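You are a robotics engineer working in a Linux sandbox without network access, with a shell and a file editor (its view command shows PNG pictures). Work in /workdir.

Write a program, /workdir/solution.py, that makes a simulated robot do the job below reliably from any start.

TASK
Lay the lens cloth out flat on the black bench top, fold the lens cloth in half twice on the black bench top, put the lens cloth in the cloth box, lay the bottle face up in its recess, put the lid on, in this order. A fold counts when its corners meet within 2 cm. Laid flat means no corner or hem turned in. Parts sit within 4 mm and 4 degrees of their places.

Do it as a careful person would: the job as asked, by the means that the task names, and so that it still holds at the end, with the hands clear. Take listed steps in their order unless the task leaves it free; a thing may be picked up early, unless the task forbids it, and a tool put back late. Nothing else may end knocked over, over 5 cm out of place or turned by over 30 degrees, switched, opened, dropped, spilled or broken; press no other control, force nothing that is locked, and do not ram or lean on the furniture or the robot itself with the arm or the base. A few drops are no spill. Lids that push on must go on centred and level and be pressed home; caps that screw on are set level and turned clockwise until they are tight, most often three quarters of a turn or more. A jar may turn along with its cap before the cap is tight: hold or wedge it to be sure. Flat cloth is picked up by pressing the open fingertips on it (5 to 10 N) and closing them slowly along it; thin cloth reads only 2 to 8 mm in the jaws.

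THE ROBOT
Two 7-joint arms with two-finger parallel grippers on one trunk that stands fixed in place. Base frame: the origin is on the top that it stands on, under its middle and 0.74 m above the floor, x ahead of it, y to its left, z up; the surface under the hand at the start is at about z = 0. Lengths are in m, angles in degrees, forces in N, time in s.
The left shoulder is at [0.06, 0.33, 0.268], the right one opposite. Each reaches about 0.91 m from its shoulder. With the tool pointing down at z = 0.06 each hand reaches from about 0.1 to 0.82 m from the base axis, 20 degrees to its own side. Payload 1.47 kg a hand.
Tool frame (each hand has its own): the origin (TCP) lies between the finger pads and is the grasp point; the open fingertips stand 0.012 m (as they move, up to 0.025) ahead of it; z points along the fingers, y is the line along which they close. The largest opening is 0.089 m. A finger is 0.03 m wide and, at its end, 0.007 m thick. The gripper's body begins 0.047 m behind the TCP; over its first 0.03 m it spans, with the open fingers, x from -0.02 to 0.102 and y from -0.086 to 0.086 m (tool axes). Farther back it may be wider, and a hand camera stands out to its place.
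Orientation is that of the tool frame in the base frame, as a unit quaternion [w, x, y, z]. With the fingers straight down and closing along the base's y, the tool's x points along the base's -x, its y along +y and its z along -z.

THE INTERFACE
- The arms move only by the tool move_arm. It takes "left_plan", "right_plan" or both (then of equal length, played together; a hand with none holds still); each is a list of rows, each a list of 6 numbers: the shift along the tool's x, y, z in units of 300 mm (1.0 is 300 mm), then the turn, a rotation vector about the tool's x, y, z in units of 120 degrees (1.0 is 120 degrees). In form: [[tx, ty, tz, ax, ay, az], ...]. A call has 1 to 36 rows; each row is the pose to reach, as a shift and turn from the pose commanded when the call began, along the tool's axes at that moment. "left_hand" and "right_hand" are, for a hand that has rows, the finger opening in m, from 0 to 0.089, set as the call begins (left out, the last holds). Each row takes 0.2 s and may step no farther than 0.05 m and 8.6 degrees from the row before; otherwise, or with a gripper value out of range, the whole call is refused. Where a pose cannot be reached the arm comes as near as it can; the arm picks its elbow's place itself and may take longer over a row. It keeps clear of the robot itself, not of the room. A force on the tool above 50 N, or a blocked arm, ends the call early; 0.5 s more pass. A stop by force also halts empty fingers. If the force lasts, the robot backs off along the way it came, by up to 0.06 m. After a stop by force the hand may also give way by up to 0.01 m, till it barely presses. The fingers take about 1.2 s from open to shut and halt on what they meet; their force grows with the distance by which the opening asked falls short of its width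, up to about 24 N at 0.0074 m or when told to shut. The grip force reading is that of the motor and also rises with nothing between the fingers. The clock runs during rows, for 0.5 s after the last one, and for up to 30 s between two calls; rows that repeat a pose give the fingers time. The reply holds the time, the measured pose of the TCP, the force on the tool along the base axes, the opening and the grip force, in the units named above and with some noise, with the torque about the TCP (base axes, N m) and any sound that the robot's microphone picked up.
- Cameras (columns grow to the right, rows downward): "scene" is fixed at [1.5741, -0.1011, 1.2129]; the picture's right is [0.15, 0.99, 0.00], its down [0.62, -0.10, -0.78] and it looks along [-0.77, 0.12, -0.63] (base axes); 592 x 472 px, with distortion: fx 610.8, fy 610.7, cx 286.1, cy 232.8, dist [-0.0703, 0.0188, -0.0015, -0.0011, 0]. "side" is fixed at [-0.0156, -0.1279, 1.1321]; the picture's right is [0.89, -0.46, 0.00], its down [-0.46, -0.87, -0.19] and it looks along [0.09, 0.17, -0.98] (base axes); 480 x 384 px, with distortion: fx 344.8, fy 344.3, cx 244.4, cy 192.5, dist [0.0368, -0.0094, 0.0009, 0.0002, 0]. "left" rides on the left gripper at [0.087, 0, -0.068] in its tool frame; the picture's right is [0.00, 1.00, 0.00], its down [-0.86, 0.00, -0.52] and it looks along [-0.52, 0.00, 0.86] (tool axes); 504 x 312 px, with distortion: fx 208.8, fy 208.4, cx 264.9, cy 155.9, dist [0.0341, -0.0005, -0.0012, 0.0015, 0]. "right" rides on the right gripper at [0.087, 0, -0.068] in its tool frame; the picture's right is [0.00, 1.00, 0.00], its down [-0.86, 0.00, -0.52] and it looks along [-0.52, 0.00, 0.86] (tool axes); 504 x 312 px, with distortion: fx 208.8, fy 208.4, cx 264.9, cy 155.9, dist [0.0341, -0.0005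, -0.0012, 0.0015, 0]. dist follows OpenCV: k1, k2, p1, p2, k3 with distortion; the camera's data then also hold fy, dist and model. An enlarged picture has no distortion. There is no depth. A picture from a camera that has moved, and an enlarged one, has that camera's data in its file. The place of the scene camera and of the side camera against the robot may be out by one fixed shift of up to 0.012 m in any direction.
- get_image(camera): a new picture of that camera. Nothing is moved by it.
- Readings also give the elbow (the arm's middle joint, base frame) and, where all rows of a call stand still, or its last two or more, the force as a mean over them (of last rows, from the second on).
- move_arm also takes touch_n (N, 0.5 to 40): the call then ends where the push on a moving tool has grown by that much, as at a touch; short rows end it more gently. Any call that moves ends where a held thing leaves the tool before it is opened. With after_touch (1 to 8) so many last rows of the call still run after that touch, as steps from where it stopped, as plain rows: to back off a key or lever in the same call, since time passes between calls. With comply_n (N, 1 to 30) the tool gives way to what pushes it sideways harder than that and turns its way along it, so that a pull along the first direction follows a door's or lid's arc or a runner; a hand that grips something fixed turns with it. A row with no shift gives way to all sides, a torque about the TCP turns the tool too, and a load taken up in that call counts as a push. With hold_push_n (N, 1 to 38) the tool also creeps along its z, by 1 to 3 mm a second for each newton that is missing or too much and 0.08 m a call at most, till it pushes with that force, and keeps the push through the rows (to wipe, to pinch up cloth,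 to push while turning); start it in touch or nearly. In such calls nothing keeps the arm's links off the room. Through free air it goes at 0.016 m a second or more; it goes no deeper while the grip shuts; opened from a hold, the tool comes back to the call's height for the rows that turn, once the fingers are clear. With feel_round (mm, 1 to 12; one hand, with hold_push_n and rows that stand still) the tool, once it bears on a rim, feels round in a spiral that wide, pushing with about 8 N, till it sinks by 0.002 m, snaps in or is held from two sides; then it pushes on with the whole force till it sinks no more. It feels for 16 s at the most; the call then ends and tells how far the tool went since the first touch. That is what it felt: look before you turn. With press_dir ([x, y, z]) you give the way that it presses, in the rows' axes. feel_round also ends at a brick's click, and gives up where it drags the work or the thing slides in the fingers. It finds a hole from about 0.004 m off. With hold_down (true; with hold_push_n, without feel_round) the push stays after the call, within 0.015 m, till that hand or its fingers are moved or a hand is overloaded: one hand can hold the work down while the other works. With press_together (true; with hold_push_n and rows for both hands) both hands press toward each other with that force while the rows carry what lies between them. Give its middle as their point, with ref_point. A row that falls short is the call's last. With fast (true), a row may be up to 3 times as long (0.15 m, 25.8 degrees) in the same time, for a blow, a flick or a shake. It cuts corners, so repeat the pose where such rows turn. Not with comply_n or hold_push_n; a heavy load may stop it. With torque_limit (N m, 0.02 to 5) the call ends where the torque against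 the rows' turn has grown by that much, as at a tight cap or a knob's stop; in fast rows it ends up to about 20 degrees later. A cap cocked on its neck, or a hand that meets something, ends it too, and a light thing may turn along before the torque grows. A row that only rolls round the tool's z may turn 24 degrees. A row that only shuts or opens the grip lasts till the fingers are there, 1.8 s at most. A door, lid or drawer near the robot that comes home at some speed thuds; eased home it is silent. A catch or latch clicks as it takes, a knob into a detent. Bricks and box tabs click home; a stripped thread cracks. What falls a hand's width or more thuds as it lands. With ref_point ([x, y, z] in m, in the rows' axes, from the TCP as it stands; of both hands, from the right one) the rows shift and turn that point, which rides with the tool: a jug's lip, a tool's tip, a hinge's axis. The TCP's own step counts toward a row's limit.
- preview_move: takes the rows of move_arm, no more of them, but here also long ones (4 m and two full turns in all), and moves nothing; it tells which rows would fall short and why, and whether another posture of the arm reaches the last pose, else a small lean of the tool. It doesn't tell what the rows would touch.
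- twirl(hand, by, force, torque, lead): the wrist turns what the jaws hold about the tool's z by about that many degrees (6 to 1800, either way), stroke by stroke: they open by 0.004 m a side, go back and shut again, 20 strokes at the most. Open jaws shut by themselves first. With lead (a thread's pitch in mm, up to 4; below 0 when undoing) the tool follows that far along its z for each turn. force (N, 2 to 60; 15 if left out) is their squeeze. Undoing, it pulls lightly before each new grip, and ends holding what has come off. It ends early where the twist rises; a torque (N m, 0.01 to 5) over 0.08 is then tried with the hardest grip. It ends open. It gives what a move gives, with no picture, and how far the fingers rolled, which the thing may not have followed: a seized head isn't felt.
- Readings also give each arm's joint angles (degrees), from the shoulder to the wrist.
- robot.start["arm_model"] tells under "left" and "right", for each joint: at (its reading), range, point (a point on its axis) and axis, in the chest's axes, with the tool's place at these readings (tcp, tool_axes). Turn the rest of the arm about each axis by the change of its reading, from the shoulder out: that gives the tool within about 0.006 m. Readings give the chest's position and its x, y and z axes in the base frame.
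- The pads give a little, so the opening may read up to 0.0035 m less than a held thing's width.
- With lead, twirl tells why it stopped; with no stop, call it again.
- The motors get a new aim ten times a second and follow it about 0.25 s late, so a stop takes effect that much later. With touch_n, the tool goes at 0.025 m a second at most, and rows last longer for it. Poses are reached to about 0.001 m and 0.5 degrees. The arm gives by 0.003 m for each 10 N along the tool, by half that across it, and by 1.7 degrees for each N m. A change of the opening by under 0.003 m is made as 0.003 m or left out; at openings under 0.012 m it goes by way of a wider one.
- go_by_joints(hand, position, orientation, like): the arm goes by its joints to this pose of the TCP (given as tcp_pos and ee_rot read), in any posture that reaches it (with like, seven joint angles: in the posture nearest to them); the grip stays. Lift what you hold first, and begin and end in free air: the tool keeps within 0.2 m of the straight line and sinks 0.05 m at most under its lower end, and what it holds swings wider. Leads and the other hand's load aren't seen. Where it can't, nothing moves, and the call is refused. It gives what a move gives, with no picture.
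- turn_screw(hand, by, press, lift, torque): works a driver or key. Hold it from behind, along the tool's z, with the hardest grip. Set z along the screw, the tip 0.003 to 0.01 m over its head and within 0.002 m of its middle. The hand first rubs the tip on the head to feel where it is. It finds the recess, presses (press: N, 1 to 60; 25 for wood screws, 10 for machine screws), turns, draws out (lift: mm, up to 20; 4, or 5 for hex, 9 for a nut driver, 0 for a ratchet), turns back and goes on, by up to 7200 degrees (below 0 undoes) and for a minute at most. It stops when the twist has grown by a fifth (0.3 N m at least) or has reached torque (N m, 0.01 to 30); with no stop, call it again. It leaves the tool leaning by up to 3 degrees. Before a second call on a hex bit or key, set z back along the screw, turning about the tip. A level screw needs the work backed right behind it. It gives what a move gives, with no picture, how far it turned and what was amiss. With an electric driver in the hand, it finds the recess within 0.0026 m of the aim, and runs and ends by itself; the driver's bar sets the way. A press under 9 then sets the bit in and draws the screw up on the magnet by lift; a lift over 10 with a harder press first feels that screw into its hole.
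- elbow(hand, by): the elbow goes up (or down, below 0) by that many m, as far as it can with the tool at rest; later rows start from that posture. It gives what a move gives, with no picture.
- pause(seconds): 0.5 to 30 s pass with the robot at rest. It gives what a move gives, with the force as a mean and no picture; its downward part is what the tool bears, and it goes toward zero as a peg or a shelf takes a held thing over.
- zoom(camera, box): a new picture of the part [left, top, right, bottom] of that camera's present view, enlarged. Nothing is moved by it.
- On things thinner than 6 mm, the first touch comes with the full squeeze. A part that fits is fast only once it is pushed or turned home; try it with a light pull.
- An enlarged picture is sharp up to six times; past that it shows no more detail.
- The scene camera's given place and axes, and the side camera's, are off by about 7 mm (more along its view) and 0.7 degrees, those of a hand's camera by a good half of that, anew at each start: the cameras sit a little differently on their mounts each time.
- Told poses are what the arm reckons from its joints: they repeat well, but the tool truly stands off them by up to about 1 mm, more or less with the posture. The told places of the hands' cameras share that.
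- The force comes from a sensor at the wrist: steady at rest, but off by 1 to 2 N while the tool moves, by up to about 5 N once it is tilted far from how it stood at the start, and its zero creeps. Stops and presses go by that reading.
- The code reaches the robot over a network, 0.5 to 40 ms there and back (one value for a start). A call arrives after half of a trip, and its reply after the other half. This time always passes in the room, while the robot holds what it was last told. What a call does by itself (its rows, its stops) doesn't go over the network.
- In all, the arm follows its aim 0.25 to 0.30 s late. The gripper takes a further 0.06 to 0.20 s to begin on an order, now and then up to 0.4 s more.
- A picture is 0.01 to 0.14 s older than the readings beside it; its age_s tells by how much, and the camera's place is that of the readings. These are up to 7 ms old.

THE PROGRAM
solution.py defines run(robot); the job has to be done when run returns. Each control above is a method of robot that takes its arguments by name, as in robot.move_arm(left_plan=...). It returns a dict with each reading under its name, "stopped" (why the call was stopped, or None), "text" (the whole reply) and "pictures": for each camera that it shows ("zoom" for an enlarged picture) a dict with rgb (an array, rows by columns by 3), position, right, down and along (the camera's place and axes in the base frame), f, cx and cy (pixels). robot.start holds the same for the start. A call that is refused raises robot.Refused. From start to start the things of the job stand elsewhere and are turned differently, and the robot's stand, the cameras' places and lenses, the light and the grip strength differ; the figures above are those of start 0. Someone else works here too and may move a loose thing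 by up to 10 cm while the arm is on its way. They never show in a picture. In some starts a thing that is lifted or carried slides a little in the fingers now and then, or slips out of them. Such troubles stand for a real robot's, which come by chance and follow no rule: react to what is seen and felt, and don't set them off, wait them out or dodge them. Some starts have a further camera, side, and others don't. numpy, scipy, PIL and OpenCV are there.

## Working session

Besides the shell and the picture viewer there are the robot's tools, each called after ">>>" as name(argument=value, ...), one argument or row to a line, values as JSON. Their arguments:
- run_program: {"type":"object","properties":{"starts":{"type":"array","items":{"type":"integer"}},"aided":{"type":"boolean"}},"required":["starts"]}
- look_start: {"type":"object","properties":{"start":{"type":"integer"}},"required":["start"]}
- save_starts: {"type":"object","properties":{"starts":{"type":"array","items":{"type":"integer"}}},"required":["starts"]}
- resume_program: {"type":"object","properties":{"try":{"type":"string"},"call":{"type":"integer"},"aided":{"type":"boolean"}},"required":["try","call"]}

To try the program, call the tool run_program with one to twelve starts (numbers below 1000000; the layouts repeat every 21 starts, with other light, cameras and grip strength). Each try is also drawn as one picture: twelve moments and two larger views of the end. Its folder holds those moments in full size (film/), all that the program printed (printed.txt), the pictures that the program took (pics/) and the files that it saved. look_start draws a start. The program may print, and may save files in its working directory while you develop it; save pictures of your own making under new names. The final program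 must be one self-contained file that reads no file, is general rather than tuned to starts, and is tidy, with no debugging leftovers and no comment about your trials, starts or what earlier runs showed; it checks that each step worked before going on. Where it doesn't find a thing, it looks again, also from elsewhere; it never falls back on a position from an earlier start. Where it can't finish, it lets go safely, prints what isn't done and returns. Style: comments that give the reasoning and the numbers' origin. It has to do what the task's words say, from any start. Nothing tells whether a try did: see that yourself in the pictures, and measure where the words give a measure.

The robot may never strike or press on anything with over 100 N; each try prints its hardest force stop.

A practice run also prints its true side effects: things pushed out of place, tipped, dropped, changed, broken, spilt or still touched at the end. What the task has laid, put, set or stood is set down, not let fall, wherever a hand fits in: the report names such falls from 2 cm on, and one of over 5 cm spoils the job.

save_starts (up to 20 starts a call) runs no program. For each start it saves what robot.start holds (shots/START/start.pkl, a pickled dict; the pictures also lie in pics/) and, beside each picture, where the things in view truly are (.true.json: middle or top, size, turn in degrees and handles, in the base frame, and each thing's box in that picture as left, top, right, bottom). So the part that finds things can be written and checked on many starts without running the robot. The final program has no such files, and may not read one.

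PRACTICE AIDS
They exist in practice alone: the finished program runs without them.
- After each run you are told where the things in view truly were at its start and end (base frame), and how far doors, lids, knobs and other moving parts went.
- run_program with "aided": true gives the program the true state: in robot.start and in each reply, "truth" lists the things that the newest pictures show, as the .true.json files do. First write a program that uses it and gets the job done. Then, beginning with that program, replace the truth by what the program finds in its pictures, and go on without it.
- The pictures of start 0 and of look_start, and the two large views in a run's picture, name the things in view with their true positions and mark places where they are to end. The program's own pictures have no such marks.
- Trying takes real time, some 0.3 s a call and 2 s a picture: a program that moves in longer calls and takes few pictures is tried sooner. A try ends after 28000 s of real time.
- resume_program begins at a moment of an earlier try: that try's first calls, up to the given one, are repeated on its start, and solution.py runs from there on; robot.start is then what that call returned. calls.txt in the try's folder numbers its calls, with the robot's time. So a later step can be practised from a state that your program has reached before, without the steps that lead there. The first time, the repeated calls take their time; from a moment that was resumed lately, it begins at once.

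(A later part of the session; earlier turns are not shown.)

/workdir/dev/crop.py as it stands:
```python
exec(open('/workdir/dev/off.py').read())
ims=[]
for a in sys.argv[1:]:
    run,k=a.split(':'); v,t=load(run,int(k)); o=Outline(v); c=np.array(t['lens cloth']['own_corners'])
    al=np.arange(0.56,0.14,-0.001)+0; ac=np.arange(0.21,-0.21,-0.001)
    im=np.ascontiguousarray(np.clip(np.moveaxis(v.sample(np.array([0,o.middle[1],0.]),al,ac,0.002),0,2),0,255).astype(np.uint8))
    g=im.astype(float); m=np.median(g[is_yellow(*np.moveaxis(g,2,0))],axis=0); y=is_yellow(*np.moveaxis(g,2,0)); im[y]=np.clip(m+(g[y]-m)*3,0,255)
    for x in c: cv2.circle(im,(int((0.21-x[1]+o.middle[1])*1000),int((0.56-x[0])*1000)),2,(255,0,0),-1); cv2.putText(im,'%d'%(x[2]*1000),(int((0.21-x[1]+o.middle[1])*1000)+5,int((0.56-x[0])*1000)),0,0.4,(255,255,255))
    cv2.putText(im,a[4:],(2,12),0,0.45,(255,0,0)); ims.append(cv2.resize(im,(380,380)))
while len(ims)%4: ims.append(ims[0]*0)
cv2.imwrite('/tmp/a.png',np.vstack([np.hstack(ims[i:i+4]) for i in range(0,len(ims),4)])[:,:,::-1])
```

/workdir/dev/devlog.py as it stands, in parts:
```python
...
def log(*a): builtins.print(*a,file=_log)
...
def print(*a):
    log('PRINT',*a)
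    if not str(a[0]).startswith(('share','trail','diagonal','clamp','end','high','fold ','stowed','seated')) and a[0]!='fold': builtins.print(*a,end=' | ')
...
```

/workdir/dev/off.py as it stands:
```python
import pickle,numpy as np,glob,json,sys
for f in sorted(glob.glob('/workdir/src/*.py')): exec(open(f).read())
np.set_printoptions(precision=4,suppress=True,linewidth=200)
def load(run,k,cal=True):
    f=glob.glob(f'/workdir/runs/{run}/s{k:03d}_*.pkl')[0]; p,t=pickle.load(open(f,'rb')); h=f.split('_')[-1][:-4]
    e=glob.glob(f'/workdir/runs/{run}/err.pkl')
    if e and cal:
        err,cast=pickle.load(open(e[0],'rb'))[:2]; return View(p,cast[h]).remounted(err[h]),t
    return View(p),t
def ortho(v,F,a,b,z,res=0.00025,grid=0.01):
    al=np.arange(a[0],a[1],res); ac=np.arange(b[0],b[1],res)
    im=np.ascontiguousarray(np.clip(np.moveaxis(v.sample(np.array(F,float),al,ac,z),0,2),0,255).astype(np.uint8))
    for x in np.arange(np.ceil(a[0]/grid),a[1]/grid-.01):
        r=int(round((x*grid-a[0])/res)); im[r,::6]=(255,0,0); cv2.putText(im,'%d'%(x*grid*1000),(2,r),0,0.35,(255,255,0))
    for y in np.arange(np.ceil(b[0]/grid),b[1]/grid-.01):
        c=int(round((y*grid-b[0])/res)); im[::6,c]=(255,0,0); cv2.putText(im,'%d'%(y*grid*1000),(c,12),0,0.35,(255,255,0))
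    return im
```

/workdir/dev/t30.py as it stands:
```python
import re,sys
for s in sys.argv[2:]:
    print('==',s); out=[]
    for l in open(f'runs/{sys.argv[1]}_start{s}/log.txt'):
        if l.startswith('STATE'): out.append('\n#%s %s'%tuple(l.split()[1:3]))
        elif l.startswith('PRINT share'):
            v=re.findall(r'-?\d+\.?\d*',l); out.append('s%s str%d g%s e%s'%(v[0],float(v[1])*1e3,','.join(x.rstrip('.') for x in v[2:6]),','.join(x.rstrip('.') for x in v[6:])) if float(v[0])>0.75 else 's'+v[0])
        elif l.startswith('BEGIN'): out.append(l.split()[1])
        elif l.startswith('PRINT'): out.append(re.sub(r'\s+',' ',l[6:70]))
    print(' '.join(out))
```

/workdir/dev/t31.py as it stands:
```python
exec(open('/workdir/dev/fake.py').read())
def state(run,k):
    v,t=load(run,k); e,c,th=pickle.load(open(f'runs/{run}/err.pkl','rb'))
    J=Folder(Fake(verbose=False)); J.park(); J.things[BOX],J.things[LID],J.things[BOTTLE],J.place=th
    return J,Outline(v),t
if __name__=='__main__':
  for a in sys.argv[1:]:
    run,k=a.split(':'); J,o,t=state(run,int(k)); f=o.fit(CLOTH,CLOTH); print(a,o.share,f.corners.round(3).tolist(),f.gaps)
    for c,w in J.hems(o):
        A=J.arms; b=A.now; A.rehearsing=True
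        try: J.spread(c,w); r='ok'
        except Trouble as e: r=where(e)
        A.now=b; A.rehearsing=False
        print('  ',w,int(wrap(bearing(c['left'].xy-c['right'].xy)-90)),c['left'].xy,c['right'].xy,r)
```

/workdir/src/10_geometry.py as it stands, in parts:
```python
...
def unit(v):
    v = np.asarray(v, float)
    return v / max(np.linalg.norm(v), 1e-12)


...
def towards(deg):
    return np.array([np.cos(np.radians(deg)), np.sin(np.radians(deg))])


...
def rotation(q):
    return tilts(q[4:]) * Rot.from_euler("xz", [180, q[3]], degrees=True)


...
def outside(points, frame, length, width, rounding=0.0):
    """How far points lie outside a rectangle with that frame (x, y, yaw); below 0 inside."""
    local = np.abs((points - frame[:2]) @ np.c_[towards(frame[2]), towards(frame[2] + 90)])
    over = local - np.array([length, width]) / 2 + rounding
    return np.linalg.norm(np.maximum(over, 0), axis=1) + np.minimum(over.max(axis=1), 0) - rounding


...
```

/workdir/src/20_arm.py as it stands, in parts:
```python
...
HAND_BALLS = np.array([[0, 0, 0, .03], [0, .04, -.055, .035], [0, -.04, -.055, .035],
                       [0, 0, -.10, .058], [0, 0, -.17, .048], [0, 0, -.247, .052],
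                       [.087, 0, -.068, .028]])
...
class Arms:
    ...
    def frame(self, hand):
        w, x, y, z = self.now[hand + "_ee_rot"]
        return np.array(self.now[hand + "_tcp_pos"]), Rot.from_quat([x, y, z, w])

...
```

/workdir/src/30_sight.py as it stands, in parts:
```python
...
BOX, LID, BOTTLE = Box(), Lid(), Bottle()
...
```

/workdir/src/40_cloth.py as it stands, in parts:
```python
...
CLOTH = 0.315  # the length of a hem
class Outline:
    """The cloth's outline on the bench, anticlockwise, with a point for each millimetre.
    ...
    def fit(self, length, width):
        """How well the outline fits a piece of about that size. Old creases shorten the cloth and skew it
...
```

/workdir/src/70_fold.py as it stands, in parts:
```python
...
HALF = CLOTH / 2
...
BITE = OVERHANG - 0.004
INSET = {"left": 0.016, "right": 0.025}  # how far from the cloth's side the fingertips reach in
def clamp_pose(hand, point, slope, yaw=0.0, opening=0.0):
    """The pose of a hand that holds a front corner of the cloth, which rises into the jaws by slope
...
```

```bash
cd /workdir && python3 dev/t30.py 060 42 45 46 48 49 52 | cut -c1-200
```

```text
== 42

#49 0.19 s0.18 unfurl trail left 0.286  trail right 0.311  trail left 0.358  trail right 0.362  diagonal 0.28  
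#169 0.62 s0.62 way 1 2  spread 
#207 0.96 s0.98 str11 g1,11,14,16 e2,-4,-5,-1 smooth 
#248 0.93 s0.95 str17 g3,3,16,20 e5,-5,-18,-3 smooth 
#276 0.91 s0.92 str26 g3,2,30,25 e5,5,-20,-15 way -1 -6  spread 
#315 0.82 s0.80 str13 g16,6,60,62 e-3,2,2,-2 smooth 
#331 0.9 s0.87 str13 g18,5,46,33 e-1,-0,0,1 draw 
#341 0.99 s1.00 str14 g7,20,5,3 e2,-3,4,-1 smooth 
#370 0.97 s0.99 str17 g1,25,6,3 e-5,-2,4,2 draw 
#380 0.99 s1.00 str12 g17,6,4,1 e0,3,3,-4 draw 
#389 0.99 s1.00 str16 g2,22,5,2 e3,-2,4,-1 way -1 -84  spread 
#428 0.82 s0.79 str15 g6,22,57,71 e-2,2,1,-1 smooth 
#443 0.9 s0.86 str13 g6,20,32,50 e1,1,1,-1 draw 
#451 0.99 s1.00 str14 g21,5,8,7 e1,-1,7,1 draw 
#460 0.99 s1.01 str14 g21,6,4,7 e3,-1,3,2 smooth 
#491 0.99 s1.00 str15 g21,7,3,5 e5,1,-3,0 draw laying the cloth flat: stopped in row 3 (left hand): the held th 
#502 0.98 s1.00 str14 g20,5,7,5 e-0,3,2,1 way -1 86  spread 
#539 0.83 s0.80 str14 g21,3,55,62 e-1,-0,-2,1 smooth 
#555 0.91 s0.88 str13 g19,4,43,31 e-1,-0,2,0 draw 
#563 0.95 s0.97 str20 g7,13,6,4 e-10,-15,7,4 smooth 
#592 0.96 s0.98 str18 g1,23,7,4 e-12,-6,8,4 draw 
#602 0.99 s1.01 str16 g23,5,4,0 e2,4,3,-4 way -1 -85  spread
== 45

#46 0.19 s0.19 unfurl trail right 0.358  trail left 0.389  diagonal 0.31  
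#107 0.39 s0.39 unfurl trail right 0.362  trail left 0.377  diagonal 0.3  
#166 0.36 s0.35 unfurl trail right 0.309  trail left 0.327  trail right 0.376  trail left 0.374  diagonal 0.3  
#265 0.37 s0.36 unfurl trail right 0.331  trail left 0.38  diagonal 0.32  
#328 0.37 s0.36 unfurl trail right 0.382  trail left 0.386  diagonal 0.32  
#391 0.55 s0.55 smooth 
#434 0.59 s0.60 smooth 
#475 0.61 s0.62 way -1 -95  spread 
#513 0.81 s0.80 str10 g15,11,65,56 e-3,0,3,0 smooth 
#542 0.85 s0.83 str4 g6,1,55,48 e1,2,0,-2 draw laying the cloth flat: stopped in row 3 (left hand): the held th 
#553 0.98 s1.00 str16 g1,5,3,23 e2,0,3,-3 draw 
#563 0.99 s1.00 str16 g2,5,3,22 e3,2,2,-3 smooth 
#578 0.99 s1.01 str5 g2,6,3,7 e3,4,-0,-2 first_fold 
#599 0.5 TRUE miss 0.030  fold [ 0.347 -0.093 0.237] 0.006 [1. 7. 1. 1.] [3. 2. 8. 2.]  second_fold clamp left 0.0029 
== 46

#64 0.22 s0.21 unfurl taking the cloth: the cloth could not be pinched  trail left 0.285  trail right 0.32  trail left 0.369  trail right 0.37  diagonal 0.31  
#216 0.67 s0.68 smooth way 1 0  spread 
#255 0.98 s0.99 str17 g3,23,5,5 e-1,-1,4,-2 smooth 
#272 0.98 s0.99 str17 g23,4,4,3 e1,0,-3,2 smooth 
#289 0.98 s1.00 str17 g23,4,4,2 e1,0,-3,2 draw 
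#299 0.98 s1.00 str15 g22,4,6,2 e-2,4,3,-3 draw 
#308 0.98 s1.00 str19 g28,4,4,4 e3,-3,3,-2 way -1 83  spread 
#341 0.8 s0.79 str20 g30,2,49,51 e3,2,-25,-1 smooth 
#357 0.91 s0.89 str18 g26,5,35,12 e7,2,-18,-1 draw 
#368 0.99 s1.01 str20 g2,29,1,6 e3,4,6,-0 draw 
#379 0.99 s1.01 str20 g2,29,1,5 e4,3,5,-0 smooth 
#397 0.99 s1.01 str19 g3,26,1,5 e4,4,1,2 draw 
#407 0.99 s1.01 str16 g23,1,6,2 e3,4,6,-2 draw 
#416 1.0 s1.01 str20 g2,28,1,4 e4,4,4,-0 way -1 0  spread 
#453 0.83 s0.81 str21 g32,1,60,55 e3,-1,-1,1 smooth 
#469 0.92 s0.89 str21 g31,1,44,28 e3,-1,-1,2 draw 
#480 0.99 s1.01 str21 g2,31,1,5 e4,4,6,-1 draw 
#491 0.99 s1.01 str22 g3,31,1,4 e4,4,4,-1 smooth 
#509 0.97 s0.99 str30 g3,42,1,4 e-0,2,6,-1 draw 
#519 0.99 s1.01 str23 g2,32,2,6 e-4,4,5,5 draw 
#528 1.0 s1.01 str24 g2,34,1,4 e3,4,6,-1 way -1 -3  spread 
#565 0.9 s0.88 str28 g37,2,57,11 e3,0,3,1 draw 
#573 0.98 s1.00 str27 g2,37,3,7 e3,3,5,-0 draw 
#582 0.99 s1.00 str27 g2,36,3,4 e4,3,3,-0 draw 
#591 0.99 s1.00 str27 g3,36,2,4 e4,3,2,-0 draw 
#601 0.99 s1.01 str24 g34,2,6,2 e3,5,6,-1 smooth draw 
#610 0.99 s1.01 str26 g2,36,2,5 e4,3,4,0 draw 
#619 0.99 s1.01 str26 g2,36,2,4 e5,4,3,-1 way -1 4  spread 
#655 0.78 s0.76 str27 g42,2,49,38 e12,1,-55,3 draw
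== 48
moving the bottle: stopped in row 5 (right hand): the held thing 
#77 0.19 s0.18 unfurl trail left 0.273  trail right 0.315  trail left 0.413  trail right 0.403  diagonal 0.33  
#176 0.47 s0.47 way 1 13  spread 
#213 0.48 s0.47 draw 
#221 0.49 s0.49 way 1 -4  spread 
#259 0.51 s0.49 draw 
#267 0.56 s0.55 smooth 
#296 0.56 s0.56 smooth 
#312 0.56 s0.55 way 1 -2  spread 
#349 0.88 s0.88 str8 g5,8,22,0 e-11,2,3,-49 smooth 
#364 0.91 s0.89 str33 g4,4,46,41 e3,2,-2,-7 draw 
#372 0.94 s0.96 str35 g6,3,2,44 e6,-4,-4,-4 draw 
#381 0.94 s0.96 str35 g7,3,2,44 e6,-4,-4,-4 draw 
#390 0.94 s0.96 str34 g7,3,1,44 e6,-3,-4,-4 way -1 84  spread 
#427 0.85 s0.81 str13 g6,18,50,68 e3,4,-1,-3 smooth 
#442 0.95 s0.93 str12 g6,18,6,36 e3,5,-0,-3 draw 
#454 0.98 s1.01 str13 g18,2,6,5 e5,-3,3,4 draw 
#466 0.99 s1.01 str13 g18,3,3,5 e7,-3,1,4 smooth laying the cloth flat: stopped in row 1 (right hand): the force  
#482 0.98 s1.01 str13 g19,4,3,5 e9,-1,-4,5 smooth 
#500 0.98 s1.00 str17 g26,4,3,5 e6,-0,-3,4 draw laying the cloth flat: stopped in row 3 (left hand): the held th 
#511 0.99 s1.01 str11 g6,17,2,7 e4,1,4,2 draw 
#520 0.98 s1.00 str12 g18,3,3,4 e6,-2,1,5 way -1 84  spread 
#558 0.84 s0.81 str14 g19,3,62,55 e3,1,3,-0 smooth 
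#574 0.84 s0.81 str3 g4,4,62,57 e-1,2,5,-2 draw 
#582 1.0 s1.01 str5 g5,2,2,6 e6,0,2,1 first_fold 
#601 0.51 TRUE miss 0.017  fold [ 0.344 -0.059 179.762] 0.0043 [6. 0. 3. 4.] [9. 4. 5. 2. second_fold clamp left 0.0023  clamp right 0.0027  end [ 0.485 -0.043 4.513 0.161]  
#634 0.26 TRUE miss 0.017  fold [ 0.403 -0.046 94.378] 0.0014 [2. 3. 1. 1.] [10. 8. 2. 5 stow
== 49

#31 0.23 s0.24 unfurl trail right 0.364  trail left 0.365  diagonal 0.29  
#100 0.38 s0.37 unfurl trail right 0.396  trail left 0.4  diagonal 0.35  
#164 0.49 s0.49 way 1 -18  spread 
#202 0.85 s0.85 str25 g7,11,7,9 e2,-59,-24,-10 smooth 
#231 0.91 s0.93 str6 g4,9,27,4 e4,-21,-10,-1 draw 
#241 0.96 s0.97 str11 g1,4,10,11 e4,-1,-7,-14 draw 
#251 0.97 s0.98 str7 g1,4,9,5 e4,-1,-5,-9 draw 
#261 0.98 s0.99 str7 g1,4,9,4 e3,-2,-4,-7 draw 
#271 0.98 s0.99 str6 g2,3,9,4 e4,-2,-4,-6 first_fold 
#292 0.5 TRUE miss 0.009  fold [ 0.345 -0.091 -0.102] 0.0046 [6. 5. 1. 1.] [7. 3. 4. 3.]  second_fold clamp left 0.0029  clamp right 0.0024  end [ 0.485 -0.08 2.435 0.16 ]  
#325 0.27 TRUE miss 0.010  fold [ 0.403 -0.078 89.746] 0.0031 [2. 2. 0. 5.] [6. 2. 3. 4.]  stow clamp left 0.0044  TRUE miss 0.016  fold [ 0.334 0.193 82.835] 0.0107 [ 1. 1. 12. 2.] [-3. 5. 8 stowed [
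== 52

#32 0.2 s0.21 unfurl trail right 0.271  trail left 0.3  trail right 0.339  trail left 0.385  diagonal 0.32  
#142 0.64 s0.66 way -1 -95  spread 
#181 0.82 s0.81 str3 g4,5,60,62 e-2,0,1,-1 smooth draw 
#191 0.98 s1.01 str8 g5,4,12,7 e7,-1,0,3 smooth 
#219 1.0 s1.01 str3 g5,4,3,5 e7,2,-1,-0 first_fold 
#240 0.5 TRUE miss 0.021  fold [ 0.343 -0.091 179.314] 0.0037 [0. 1. 3. 3.] [8. 2. 4. 6. second_fold clamp left 0.0029  clamp right 0.0127  end [ 0.473 -0.082 3.239 0.161]  folding the cloth: the left
#277 0.36 s0.35 unfurl trail left 0.317  trail right 0.373  trail left 0.373  diagonal 0.32  take_stock 
#387 0.54 s0.55 way -1 -105  spread 
#424 0.82 s0.81 str11 g10,17,53,56 e-3,3,2,-1 smooth 
#453 0.86 s0.84 str10 g3,14,48,50 e-0,-1,2,1 draw 
#463 1.0 s1.02 str12 g16,2,10,5 e5,0,4,4 smooth 
#491 1.0 s1.02 str8 g9,1,1,4 e1,4,2,2 draw 
#501 1.0 s1.02 str12 g14,2,3,5 e4,1,5,3 way 1 0  spread 
#541 0.96 s0.98 str7 g7,8,7,9 e4,-14,-3,-1 first_fold 
#562 0.49 TRUE miss 0.016  fold [ 0.343 -0.09 179.727] 0.0065 [1. 1. 9. 7.] [3. 4. 8. 3. second_fold clamp left 0.0029  clamp right 0.0029  end [ 0.473 -0.077 5.724 0.162]  folding the cloth: the left
```

```bash
cd /workdir && cat > dev/t34.py <<'E'
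exec(open('/workdir/dev/off.py').read())
import re
# per own corner: place, outline gap / true inward shortfall / height, after each action
for run in sys.argv[1:]:
    L=open(f'runs/{run}/log.txt').read().split('\n'); act=[]; print(run)
    for l in L:
        if l.startswith('BEGIN'): act.append(l.split()[1][:6])
        if l.startswith('PRINT way'): act.append('w'+'/'.join(l.split()[2:4]))
        if l.startswith('STATE'):
            k,op=int(l.split()[1]),float(l.split()[2])
            if op>0.75:
                v,t=load(run,k); o=Outline(v); f=o.fit(CLOTH,CLOTH); c=np.array(t['lens cloth']['own_corners']); cells=[]
                for i,p in enumerate(c):
                    j=np.argmin(np.linalg.norm(f.corners-p[:2],axis=1)); K=f.corners[j]; u=unit(f.frame[:2]-K)
                    nm='NF'[int(K[0]>f.frame[0])]+'RL'[int(K[1]>f.frame[1])]
                    cells.append((nm+'  v' if p[2]<-0.003 else '%s %2d/%2d/%2d'%(nm,f.gaps[j]*1e3,(p[:2]-K)@u*1e3,p[2]*1e3)).ljust(12))
                print('%4d'%k,' '.join(cells),' '.join(a for a in act if a!='spread'))
            act=[] if op>0.75 else act[-2:]
E
python3 dev/t34.py 060_start{42,43,44,45,46,47,48,49,50,51,52,53}
```

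```text
060_start42
 207 FL 13/24/ 1  NL 16/16/ 1  NR  1/ 1/ 5  FR 10/12/ 1  unfurl w1/2
 248 FL 15/24/ 1  NL 20/15/ 1  NR  2/ 4/ 4  FR  2/ 0/ 1  smooth
 276 FL 30/38/ 1  NL 25/19/ 1  NR  2/ 4/ 4  FR  2/ 0/ 1  smooth
 315 FL  v        NL 16/30/ 1  NR  5/ 7/ 5  FR  v        w-1/-6
 331 FL  v        NL 18/33/ 1  NR  4/ 5/ 5  FR  v        smooth
 341 FL  7/ 6/ 1  NL 19/37/ 1  NR  4/ 6/ 5  FR  2/ 0/ 1  draw
 370 FL  1/ 0/ 1  NL 24/43/ 1  NR  6/ 7/ 5  FR  2/ 0/ 1  smooth
 380 FL  0/-1/ 1  NL 16/17/ 1  NR  5/ 7/ 5  FR  3/ 1/ 0  draw
 389 FL  1/ 0/ 1  NL 21/25/ 1  NR  4/ 6/ 5  FR  2/ 0/ 1  draw
 428 NL  6/ 6/ 1  NR 21/37/ 1  FR  v        FL  v        w-1/-84
 443 NL  6/ 5/ 1  NR 20/36/ 1  FR  v        FL  v        smooth
 451 NL  6/ 7/ 1  NR 21/40/ 1  FR  4/ 3/ 2  FL  7/ 4/ 1  draw
 460 NL  7/ 7/ 1  NR 21/40/ 1  FR  6/ 5/ 2  FL  3/ 1/ 1  draw
 491 NL  5/ 5/ 1  NR 20/40/ 1  FR  6/ 5/ 2  FL  3/ 0/ 1  smooth
 502 NL  4/ 5/ 1  NR 20/37/ 1  FR  4/ 3/ 2  FL  7/ 4/ 1  draw
 539 FL  v        NL 21/40/ 1  NR  3/ 8/13  FR  v        w-1/86
 555 FL  v        NL 18/38/ 1  NR  4/ 8/13  FR  v        smooth
 563 FL  7/ 6/ 1  NL 12/36/ 1  NR  6/11/13  FR  4/ 1/ 1  draw
 592 FL  1/ 0/ 1  NL 23/49/ 1  NR  6/11/13  FR  4/ 1/ 1  smooth
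 602 FL  0/-1/ 1  NL 23/44/ 1  NR  5/11/13  FR  4/ 1/ 1  draw
060_start43
 143 FL  4/27/ 8  NL 19/19/ 1  NR  7/ 8/ 1  FR  v        unfurl smooth w1/1
 172 FL  1/27/ 8  NL 25/22/ 1  NR  1/ 2/ 1  FR  9/ 6/-1  smooth
 181 FL  4/27/ 9  NL 30/27/ 1  NR  2/ 2/ 1  FR  4/ 3/ 1  draw
 197 FL  3/26/ 8  NL 27/25/ 1  NR  1/ 2/ 1  FR  4/ 4/ 1  smooth
 207 FL  2/25/12  NL 23/21/ 1  NR  2/ 3/ 1  FR  6/ 5/ 1  draw
 254 FL  3/ 0/ 2  NL  2/46/ 4  NR 11/10/ 1  FR  6/ 5/ 1  w-1/-4 smooth draw
 269 FL  3/ 0/ 2  NL  3/44/ 7  NR  6/ 2/ 1  FR  7/ 6/ 1  smooth
 284 FL  2/ 0/ 2  NL  7/51/ 7  NR  6/ 1/ 1  FR  3/ 1/ 1  smooth
 293 FL  3/ 0/ 2  NL  7/49/ 7  NR  5/ 6/ 1  FR  3/ 2/ 1  draw
 332 FR  v        FL  v        NL  5/ 5/ 1  NR  9/15/ 1  w-1/89
 347 FR  v        FL  v        NL  6/ 5/ 1  NR  9/15/ 1  smooth
 355 FR  3/ 0/ 1  FL  6/ 2/ 1  NL  7/ 7/ 1  NR  9/15/ 1  draw
060_start44
 185 NR  4/ 1/ 1  FR  v        FL  v        NL 10/13/ 1  w1/-79 w-1/-90
 201 NR  4/ 1/ 1  FR  v        FL  v        NL  5/ 6/ 1  smooth
 209 NR  5/ 2/ 1  FR  4/ 2/ 1  FL  5/ 6/ 4  NL  5/ 6/ 1  draw
060_start45
 513 NR 11/12/ 1  FR  v        FL  v        NL 14/29/21  smooth smooth w-1/-95
 542 NR  1/ 0/ 1  FR  v        FL  v        NL  5/16/19  smooth
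 553 NR  3/ 2/ 1  FR 22/33/18  FL  1/ 0/ 2  NL  4/18/19  draw
 563 NR  3/ 1/ 1  FR 22/32/18  FL  1/ 1/ 3  NL  4/18/19  draw
 578 NR  3/ 2/ 1  FR  7/11/20  FL  2/ 1/ 2  NL  5/19/19  smooth
060_start46
 255 NL  3/ 1/ 1  NR 22/36/ 1  FR  4/ 6/ 9  FL  4/ 9/ 8  unfurl smooth w1/0
 272 NL  2/ 1/ 1  NR 23/38/ 1  FR  3/ 6/ 9  FL  3/ 9/ 9  smooth
 289 NL  2/ 1/ 1  NR 23/37/ 1  FR  4/ 5/ 9  FL  4/ 9/ 9  smooth
 299 NL  2/ 1/ 1  NR 21/34/ 1  FR  3/ 6/10  FL  5/10/ 9  draw
 308 NL  3/ 1/ 1  NR 27/42/ 1  FR  4/ 5/ 9  FL  3/ 8/ 9  draw
 341 FL  v        NL 29/31/ 1  NR  2/ 7/21  FR  v        w-1/83
 357 FL  v        NL 25/27/ 1  NR  5/ 3/12  FR  v        smooth
 368 FL  1/ 2/ 1  NL 29/34/ 1  NR  0/ 1/11  FR  5/ 6/ 6  draw
 379 FL  2/ 2/ 1  NL 29/33/ 1  NR  0/ 2/11  FR  4/ 6/ 6  draw
 397 FL  2/ 2/ 1  NL 26/28/ 1  NR  1/ 2/11  FR  4/ 6/ 6  smooth
 407 FL  1/ 2/ 1  NL 22/23/ 1  NR  1/ 2/11  FR  6/ 6/ 6  draw
 416 FL  2/ 3/ 1  NL 27/30/ 1  NR  0/ 2/11  FR  4/ 6/ 6  draw
 453 FL  v        NL 31/38/ 1  NR  0/ 0/ 8  FR  v        w-1/0
 469 FL  v        NL 30/37/ 1  NR  1/ 0/ 8  FR  v        smooth
 480 FL  1/ 3/ 1  NL 31/38/ 1  NR  0/ 0/ 8  FR  4/ 7/ 7  draw
 491 FL  2/ 3/ 1  NL 31/38/ 1  NR  0/ 0/ 8  FR  4/ 6/ 7  draw
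 509 FL  2/ 3/ 1  NL 42/68/ 1  NR  1/ 1/ 8  FR  4/ 6/ 7  smooth
 519 FL  1/ 3/ 1  NL 32/58/ 1  NR  1/ 0/ 8  FR  5/ 7/ 6  draw
 528 FL  2/ 3/ 1  NL 34/60/ 1  NR  1/ 1/ 8  FR  4/ 5/ 7  draw
 565 FL  v        NL 37/66/ 1  NR  2/ 2/12  FR  v        w-1/-3
 573 FL  1/ 2/ 1  NL 36/67/ 1  NR  2/ 3/11  FR  7/ 8/ 7  draw
 582 FL  2/ 3/ 1  NL 35/67/ 1  NR  2/ 4/11  FR  4/ 7/ 7  draw
 591 FL  2/ 3/ 1  NL 36/67/ 1  NR  2/ 4/11  FR  4/ 6/ 7  draw
 601 FL  1/ 3/ 1  NL 34/60/ 1  NR  2/ 4/11  FR  6/ 7/ 8  draw
 610 FL  1/ 3/ 1  NL 36/65/ 1  NR  2/ 3/11  FR  5/ 7/ 7  smooth draw
 619 FL  2/ 3/ 1  NL 36/66/ 1  NR  2/ 4/10  FR  3/ 5/ 7  draw
 655 FL  v        NL 42/56/ 9  NR  1/ 5/18  FR  v        w-1/4
060_start47
 170 NL  3/ 0/ 2  NR  3/ 2/ 1  FR  0/ 3/10  FL  9/12/ 1  unfurl w1/-71
060_start48
 349 FL 21/12/-1  NL  0/33/ 4  NR  5/ 5/ 4  FR  8/12/20  smooth smooth w1/-2
 364 FL  v        NL 41/78/ 3  NR  4/ 4/ 4  FR  4/ 7/15  smooth
 372 FL  2/ 1/ 6  NL 44/80/ 3  NR  6/ 5/ 3  FR  2/ 8/16  draw
 381 FL  1/ 2/ 6  NL 43/80/ 3  NR  6/ 6/ 3  FR  2/ 7/16  draw
 390 FL  1/ 1/ 6  NL 44/80/ 3  NR  6/ 5/ 3  FR  3/ 8/16  draw
 427 FR  v        FL  v        NL  5/ 4/ 9  NR 18/18/ 6  w-1/84
 442 FR  5/ 1/-3  FL  v        NL  5/ 3/ 9  NR 17/18/ 6  smooth
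 454 FR  2/ 1/ 1  FL  5/ 8/11  NL  4/ 5/ 9  NR 17/19/ 6  draw
 466 FR  3/ 1/ 1  FL  3/ 6/11  NL  4/ 5/ 9  NR 18/19/ 6  draw
 482 FR  3/ 2/ 1  FL  2/ 6/11  NL  5/ 4/ 9  NR 19/20/ 6  smooth
 500 FR  3/ 2/ 1  FL  3/ 6/11  NL  5/ 5/ 9  NR 25/26/ 5  smooth
 511 FR  2/ 0/ 2  FL  6/ 8/11  NL  5/ 5/ 7  NR 16/27/20  draw
 520 FR  3/ 1/ 1  FL  3/ 6/11  NL  3/ 4/ 8  NR 17/24/16  draw
 558 NR  3/ 4/ 6  FR  v        FL  v        NL 19/20/ 4  w-1/84
 574 NR  3/ 4/ 6  FR  v        FL  v        NL  3/ 7/13  smooth
 582 NR  5/ 5/ 6  FR  2/ 4/11  FL  2/ 3/ 5  NL  4/ 9/12  draw
060_start49
 202 FR  6/-12/11 FL  8/ 7/ 1  NL  6/13/12  NR 11/21/ 1  unfurl unfurl w1/-18
 231 FR 27/14/10  FL  3/ 1/ 1  NL  4/11/12  NR  8/17/ 1  smooth
 241 FR 11/ 1/10  FL  0/ 0/ 1  NL  4/10/11  NR 10/21/ 1  draw
 251 FR  4/ 1/10  FL  1/ 0/ 1  NL  4/10/11  NR  9/20/ 1  draw
 261 FR  4/ 2/ 9  FL  1/ 0/ 1  NL  3/10/11  NR  8/20/ 1  draw
 271 FR  3/ 1/10  FL  1/ 0/ 1  NL  3/10/11  NR  8/20/ 1  draw
060_start50
 163 FL  8/10/ 1  FR 17/16/ 1  NR  6/ 3/ 1  NL  2/ 2/ 1  unfurl smooth w1/0
 192 FL 10/ 7/ 0  FR 12/12/ 4  NR  6/ 4/ 1  NL  3/ 3/ 1  smooth
 201 FL  6/ 5/ 1  FR  7/ 9/ 9  NR  7/ 4/ 1  NL  4/ 4/ 1  draw
 560 FL  4/ 5/ 1  FR 17/16/ 3  NR  3/ 3/ 4  NL 17/28/ 1  smooth smooth w1/-2
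 589 FL  5/ 6/ 1  FR 10/ 9/ 2  NR  4/ 4/ 3  NL 14/24/ 1  smooth
060_start51
 311 FR 14/25/ 1  FL  4/ 5/ 2  NL  1/-1/ 6  NR 19/32/12  unfurl smooth smooth w1/3
 338 FR  4/ 6/11  FL  4/ 4/ 2  NL  0/-1/ 6  NR  9/19/18  smooth
060_start52
 181 FR  v        NR  4/13/17  NL  4/ 6/ 2  FL  v        unfurl w-1/-95
 191 FR  3/ 0/ 1  NR  4/14/16  NL  7/ 7/ 1  FL 11/17/20  smooth draw
 219 FR  3/ 0/ 1  NR  4/14/17  NL  5/ 5/ 1  FL  3/ 6/17  smooth
 424 NL 10/12/ 1  FL  v        FR  v        NR 17/26/18  unfurl take_s w-1/-105
 453 NL  2/ 4/ 1  FL  v        FR  v        NR 14/15/ 6  smooth
 463 NL  4/ 6/ 1  FL  9/15/19  FR  1/ 0/ 1  NR 15/17/ 6  draw
 491 NL  4/ 6/ 1  FL  0/ 2/11  FR  0/-2/ 1  NR  9/15/14  smooth
 501 NL  4/ 5/ 1  FL  2/ 4/11  FR  1/ 0/ 1  NR 14/18/10  draw
 541 NL  6/ 8/ 1  FL  9/13/18  FR  6/ 2/ 1  NR  8/15/15  w1/0
060_start53
 170 NR  3/ 6/ 6  FR 25/47/ 1  FL  7/ 5/ 1  NL  2/ 1/ 4  unfurl w1/-4
 199 NR  3/ 6/ 6  FR  v        FL  2/-1/ 2  NL  2/ 1/ 4  smooth
 211 NR  5/ 8/ 6  FR  4/ 2/ 1  FL  0/-3/ 1  NL  2/ 1/ 4  draw
 223 NR  5/ 8/ 6  FR  4/ 3/ 1  FL  0/-2/ 1  NL  2/ 1/ 4  draw
```

```bash
cd /workdir && python3 dev/crop.py 060_start43:181 060_start43:254 060_start43:293 060_start49:271 060_start48:349 060_start48:454 060_start46:368 060_start43:355
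```

```text
(no output)
```

View /tmp/a.png

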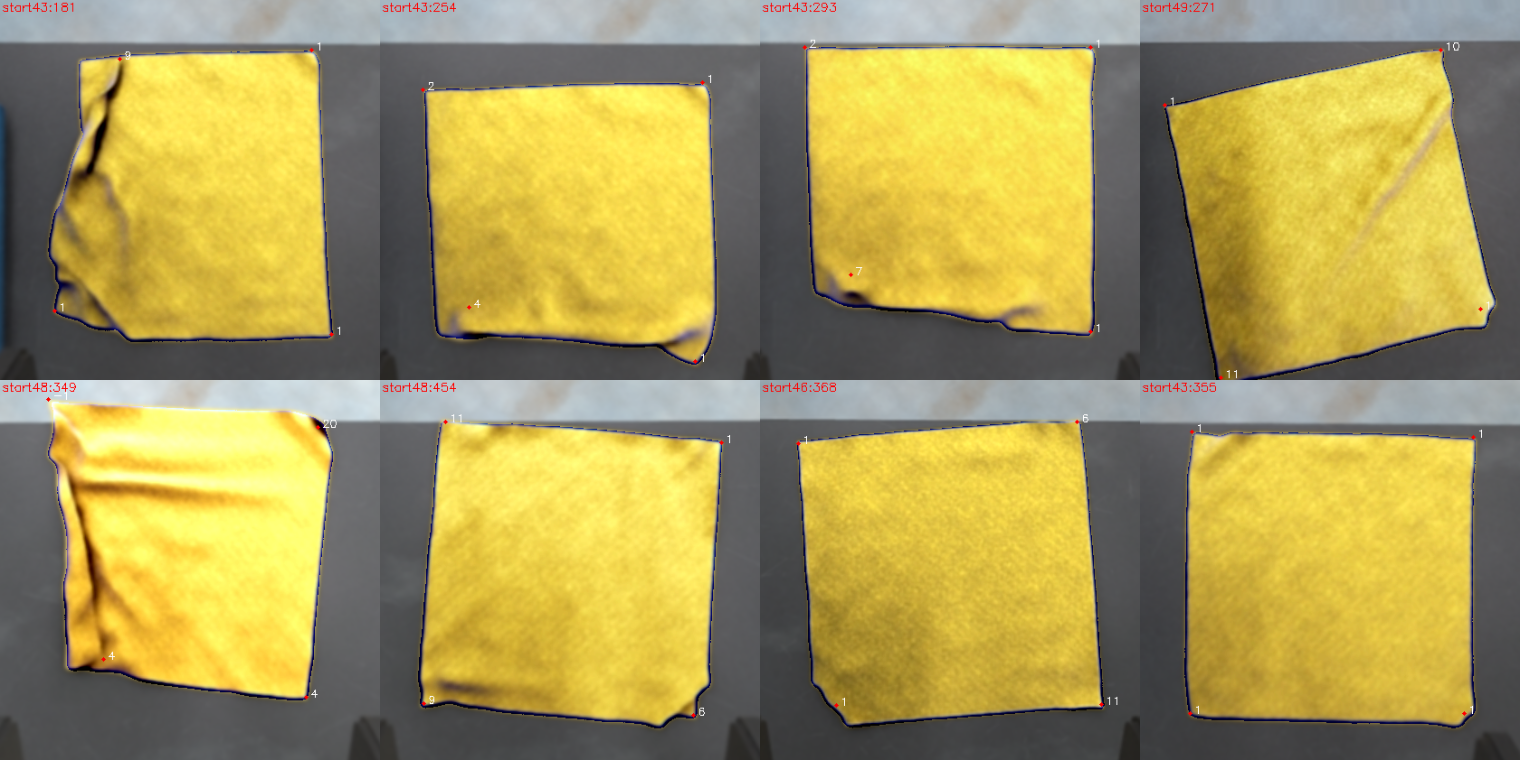

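```bash
cd /workdir && python3 dev/t31.py 060_start42:389 060_start42:502 060_start46:308 060_start46:416 060_start48:520 060_start43:355 060_start52:501 060_start53:223 2>&1 | cut -c1-220
```

```text
060_start42:389 0.999965681750007 [[0.487, 0.202], [0.17, 0.179], [0.19, -0.133], [0.509, -0.111]] [0.0017 0.0217 0.0048 0.0022]
   -1 93 [ 0.1939 -0.1297] [ 0.507  -0.1108] the arms would meet [('spread', 317), ('move', 275)]
   -1 -84 [0.4861 0.2008] [0.1896 0.1697] ok
   -1 0 [0.1896 0.1697] [ 0.1939 -0.1297] ok
   1 3 [0.4861 0.2008] [ 0.507  -0.1108] ok
   1 -86 [ 0.507  -0.1108] [ 0.1939 -0.1297] ok
   1 95 [0.1896 0.1697] [0.4861 0.2008] the arms would meet [('spread', 317), ('move', 275)]
060_start42:502 1.0006797536149803 [[0.189, -0.113], [0.504, -0.119], [0.518, 0.199], [0.2, 0.202]] [0.0203 0.0048 0.0072 0.0049]
   -1 86 [ 0.2033 -0.0981] [ 0.5017 -0.1152] ok
   -1 0 [0.2036 0.1992] [ 0.2033 -0.0981] ok
   1 -1 [0.511  0.1958] [ 0.5017 -0.1152] ok
   1 -93 [ 0.5017 -0.1152] [ 0.2033 -0.0981] ok
   1 89 [0.2036 0.1992] [0.511  0.1958] ok
060_start46:308 0.9963048402949529 [[0.167, -0.1], [0.483, -0.124], [0.513, 0.187], [0.196, 0.212]] [0.0276 0.0041 0.0037 0.0035]
   -1 83 [ 0.1914 -0.088 ] [ 0.4808 -0.1204] ok
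   1 -5 [0.5095 0.1863] [ 0.4808 -0.1204] ok
   -1 -1 [0.1988 0.21  ] [ 0.1914 -0.088 ] ok
   1 -96 [ 0.4808 -0.1204] [ 0.1914 -0.088 ] ok
   1 85 [0.1988 0.21  ] [0.5095 0.1863] ok
060_start46:416 1.014508207049472 [[0.49, 0.204], [0.172, 0.187], [0.193, -0.131], [0.512, -0.111]] [0.0024 0.0278 0.0007 0.0044]
   -1 94 [ 0.1933 -0.1305] [ 0.5089 -0.1073] the arms would meet [('spread', 317), ('move', 275)]
   -1 0 [0.1912 0.1667] [ 0.1933 -0.1305] ok
   -1 -83 [0.4882 0.2025] [0.1912 0.1667] ok
   1 3 [0.4882 0.2025] [ 0.5089 -0.1073] ok
   1 -85 [ 0.5089 -0.1073] [ 0.1933 -0.1305] ok
   1 96 [0.1912 0.1667] [0.4882 0.2025] the arms would meet [('spread', 317), ('move', 275)]
060_start48:520 1.0048407957334162 [[0.166, -0.104], [0.486, -0.123], [0.51, 0.188], [0.195, 0.214]] [0.0176 0.0031 0.0034 0.0039]
   -1 84 [ 0.1809 -0.0942] [ 0.4839 -0.1212] ok
   1 -4 [0.5079 0.1854] [ 0.4839 -0.1212] ok
   -1 -2 [0.1958 0.2102] [ 0.1809 -0.0942] ok
   1 -95 [ 0.4839 -0.1212] [ 0.1809 -0.0942] ok
   1 85 [0.1958 0.2102] [0.5079 0.1854] ok
060_start43:355 1.0101144107826836 [[0.178, -0.143], [0.498, -0.145], [0.503, 0.17], [0.186, 0.174]] [0.0091 0.0033 0.0067 0.0074]
   -1 88 [ 0.1848 -0.1371] [ 0.495  -0.1438] ok
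   -1 -90 [0.5    0.1642] [0.1911 0.1679] ok
   -1 -1 [0.1911 0.1679] [ 0.1848 -0.1371] ok
   1 0 [0.5    0.1642] [ 0.495  -0.1438] ok
   1 -91 [ 0.495  -0.1438] [ 0.1848 -0.1371] ok
   1 89 [0.1911 0.1679] [0.5    0.1642] ok
060_start52:501 1.0163511634109315 [[0.182, -0.26], [0.5, -0.264], [0.504, 0.052], [0.184, 0.059]] [0.0144 0.0019 0.0027 0.0048]
   1 0 [0.502  0.0505] [ 0.4991 -0.2623] ok
060_start53:223 0.9984526839883036 [[0.48, 0.158], [0.168, 0.127], [0.189, -0.186], [0.508, -0.152]] [0.0003 0.0021 0.0056 0.0043]
   -1 -84 [0.4804 0.158 ] [0.1696 0.1258] ok
   -1 4 [0.1696 0.1258] [ 0.1931 -0.1819] ok
   1 4 [0.4804 0.158 ] [ 0.5048 -0.149 ] ok
   1 95 [0.1696 0.1258] [0.4804 0.158 ] the arms would meet [('spread', 317), ('move', 275)]
   1 -83 [ 0.5048 -0.149 ] [ 0.1931 -0.1819] ok
```

```bash
cd /workdir && python3 dev/crop.py 060_start45:107 060_start45:166 060_start45:265 060_start45:328 060_start45:391 060_start49:100 060_start49:164 060_start52:142 060_start48:176 060_start48:213 060_start48:259 060_start48:312
```

```text
(no output)
```

View /tmp/a.png

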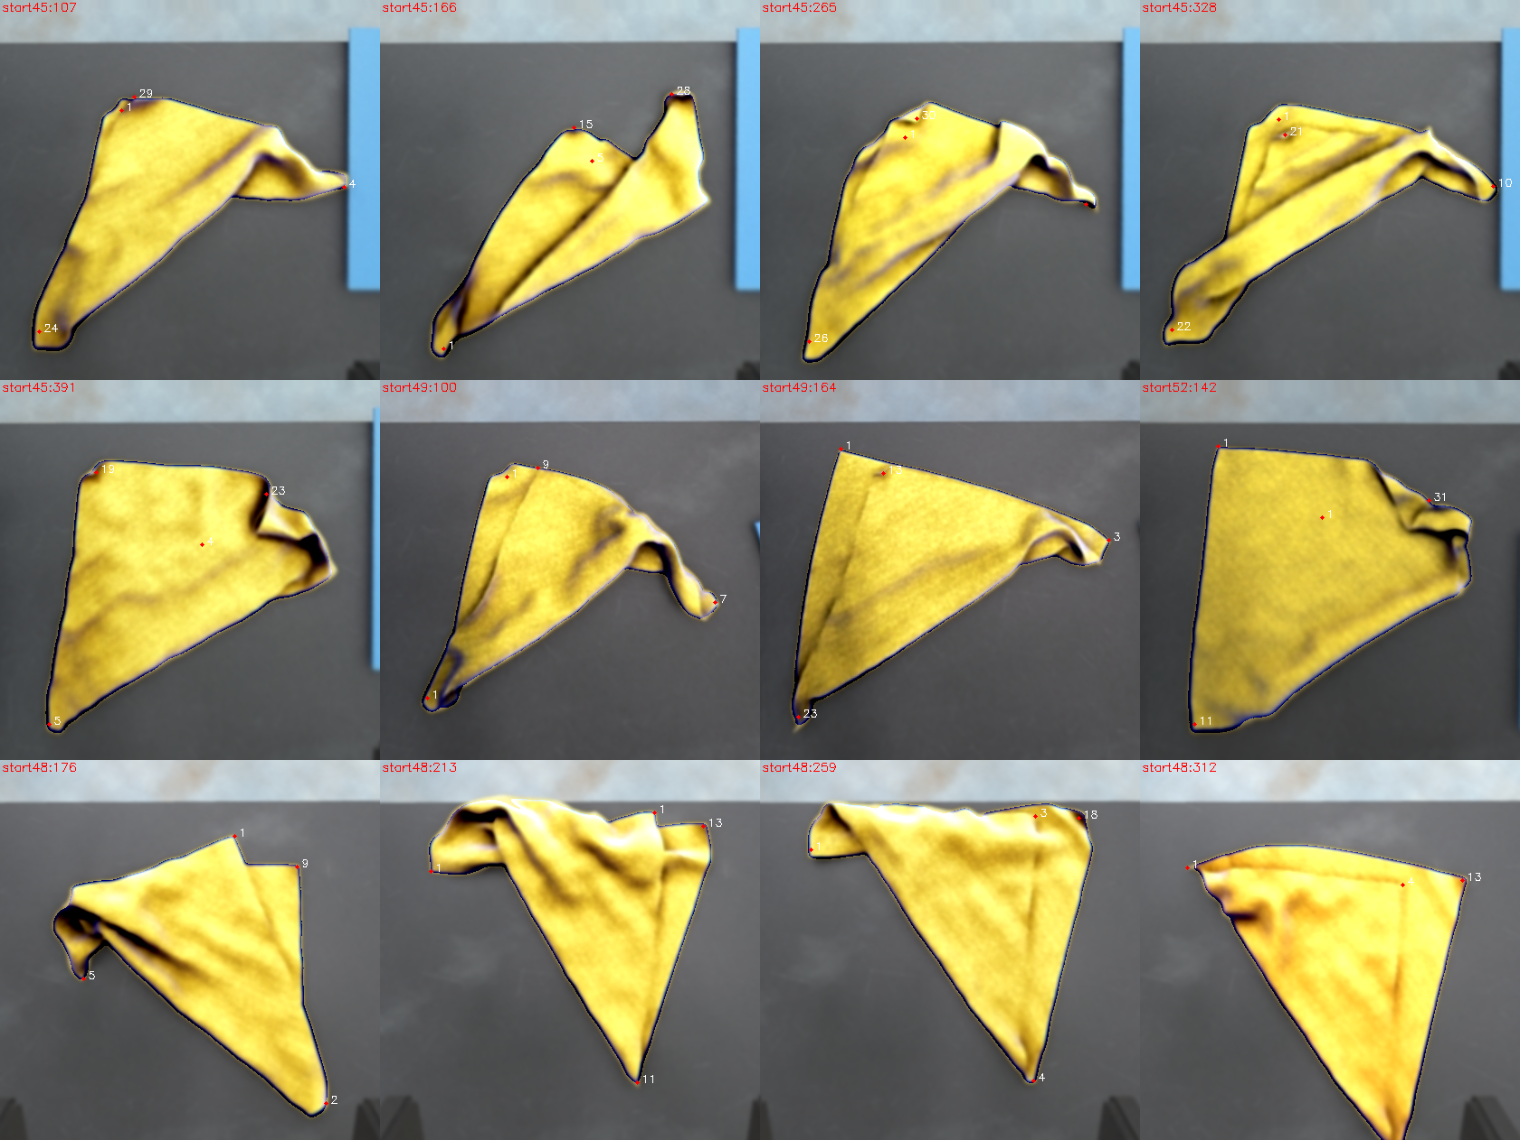

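```bash
cd /workdir && cat dev/t11.py; cat > dev/t35.py <<'E'
exec(open('/workdir/dev/t31.py').read().split("if __name__")[0])
J,o,t=state('060_start52',240); A=J.arms; print(J.things[BOX],J.lane)
for x,y,yaw in ((0.485,-0.08,2),(0.473,-0.08,3),(0.473,-0.077,6),(0.46,-0.07,8),(0.46,-0.07,-8),(0.473,-0.095,3)):
    out=[]
    for xx,z,slope in ((x - 0.13, 0.125, 80), (x - 0.055, 0.05, 50), (x - BITE - 0.001, 0.02, 40)):
        q=clamp_pose('left', np.r_[(xx, y) + (HALF / 2 - INSET['left']) * towards(yaw + 90), z], slope, yaw)
        b=np.c_[q[:3]+rotation(q).apply(HAND_BALLS[:,:3]),HAND_BALLS[:,3]]
        g=np.hypot(np.maximum(outside(b[:,:2],J.things[BOX],0.28,0.21),0),np.maximum(b[:,2]-0.05,0))-b[:,3]
        out.append((int(g.argmin()),round(g.min(),3),b[g.argmin(),:3].round(3).tolist()))
    print(x,y,yaw,out)
E
python3 dev/t35.py
```

```text
exec(open('/workdir/dev/fake.py').read())
class O:
    def __init__(s,v):
        r=corners_of(np.array([0.42,LANE,0]),0.16,0.16); s.points=np.vstack([np.linspace(r[i-1],r[i],100) for i in range(4)])
Outline=O; Job=Folder; Fake.n=0
print=lambda *a:None
import builtins
for yb in (-0.17,-0.07,0.03,0.18):
    J=job(yb); J.place[0]=0.3475; J.eyes.snap=lambda *a:None; LANE=J.lane; J.arms.rehearsing=True
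    J.things[LID]=np.array([0.385,min(J.place[1]-0.345,J.lane-0.287),0])
    J.porter.locate=lambda t,h: Sight(J.things[t],0,0)
    for n,f in (('first_fold',np.r_[J.place,0]),('second_fold',np.array([0.345,LANE,0])),('stow',np.array([0.415,LANE,0]))):
        try: J.park(); getattr(J,n)(f)
        except Trouble as t: builtins.print(yb,n,where(t))
[0.3047 0.1807 0.09  ] -0.09197598528434034
0.485 -0.08 2 [(2, np.float64(0.095), [0.4, 0.042, 0.176]), (3, np.float64(0.015), [0.479, 0.079, 0.114]), (3, np.float64(0.016), [0.515, 0.079, 0.074])]
0.473 -0.08 3 [(2, np.float64(0.095), [0.386, 0.042, 0.176]), (3, np.float64(0.009), [0.464, 0.079, 0.114]), (3, np.float64(0.002), [0.5, 0.08, 0.074])]
0.473 -0.077 6 [(2, np.float64(0.094), [0.38, 0.047, 0.176]), (3, np.float64(0.007), [0.455, 0.085, 0.114]), (3, np.float64(-0.005), [0.492, 0.086, 0.074])]
0.46 -0.07 8 [(2, np.float64(0.092), [0.362, 0.056, 0.176]), (2, np.float64(-0.007), [0.456, 0.058, 0.069]), (3, np.float64(-0.021), [0.473, 0.094, 0.074])]
0.46 -0.07 -8 [(0, np.float64(0.095), [0.345, 0.004, 0.151]), (3, np.float64(0.016), [0.48, 0.078, 0.114]), (3, np.float64(0.018), [0.517, 0.076, 0.074])]
0.473 -0.095 3 [(2, np.float64(0.1), [0.386, 0.027, 0.176]), (3, np.float64(0.01), [0.464, 0.064, 0.114]), (3, np.float64(0.003), [0.5, 0.065, 0.074])]
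```

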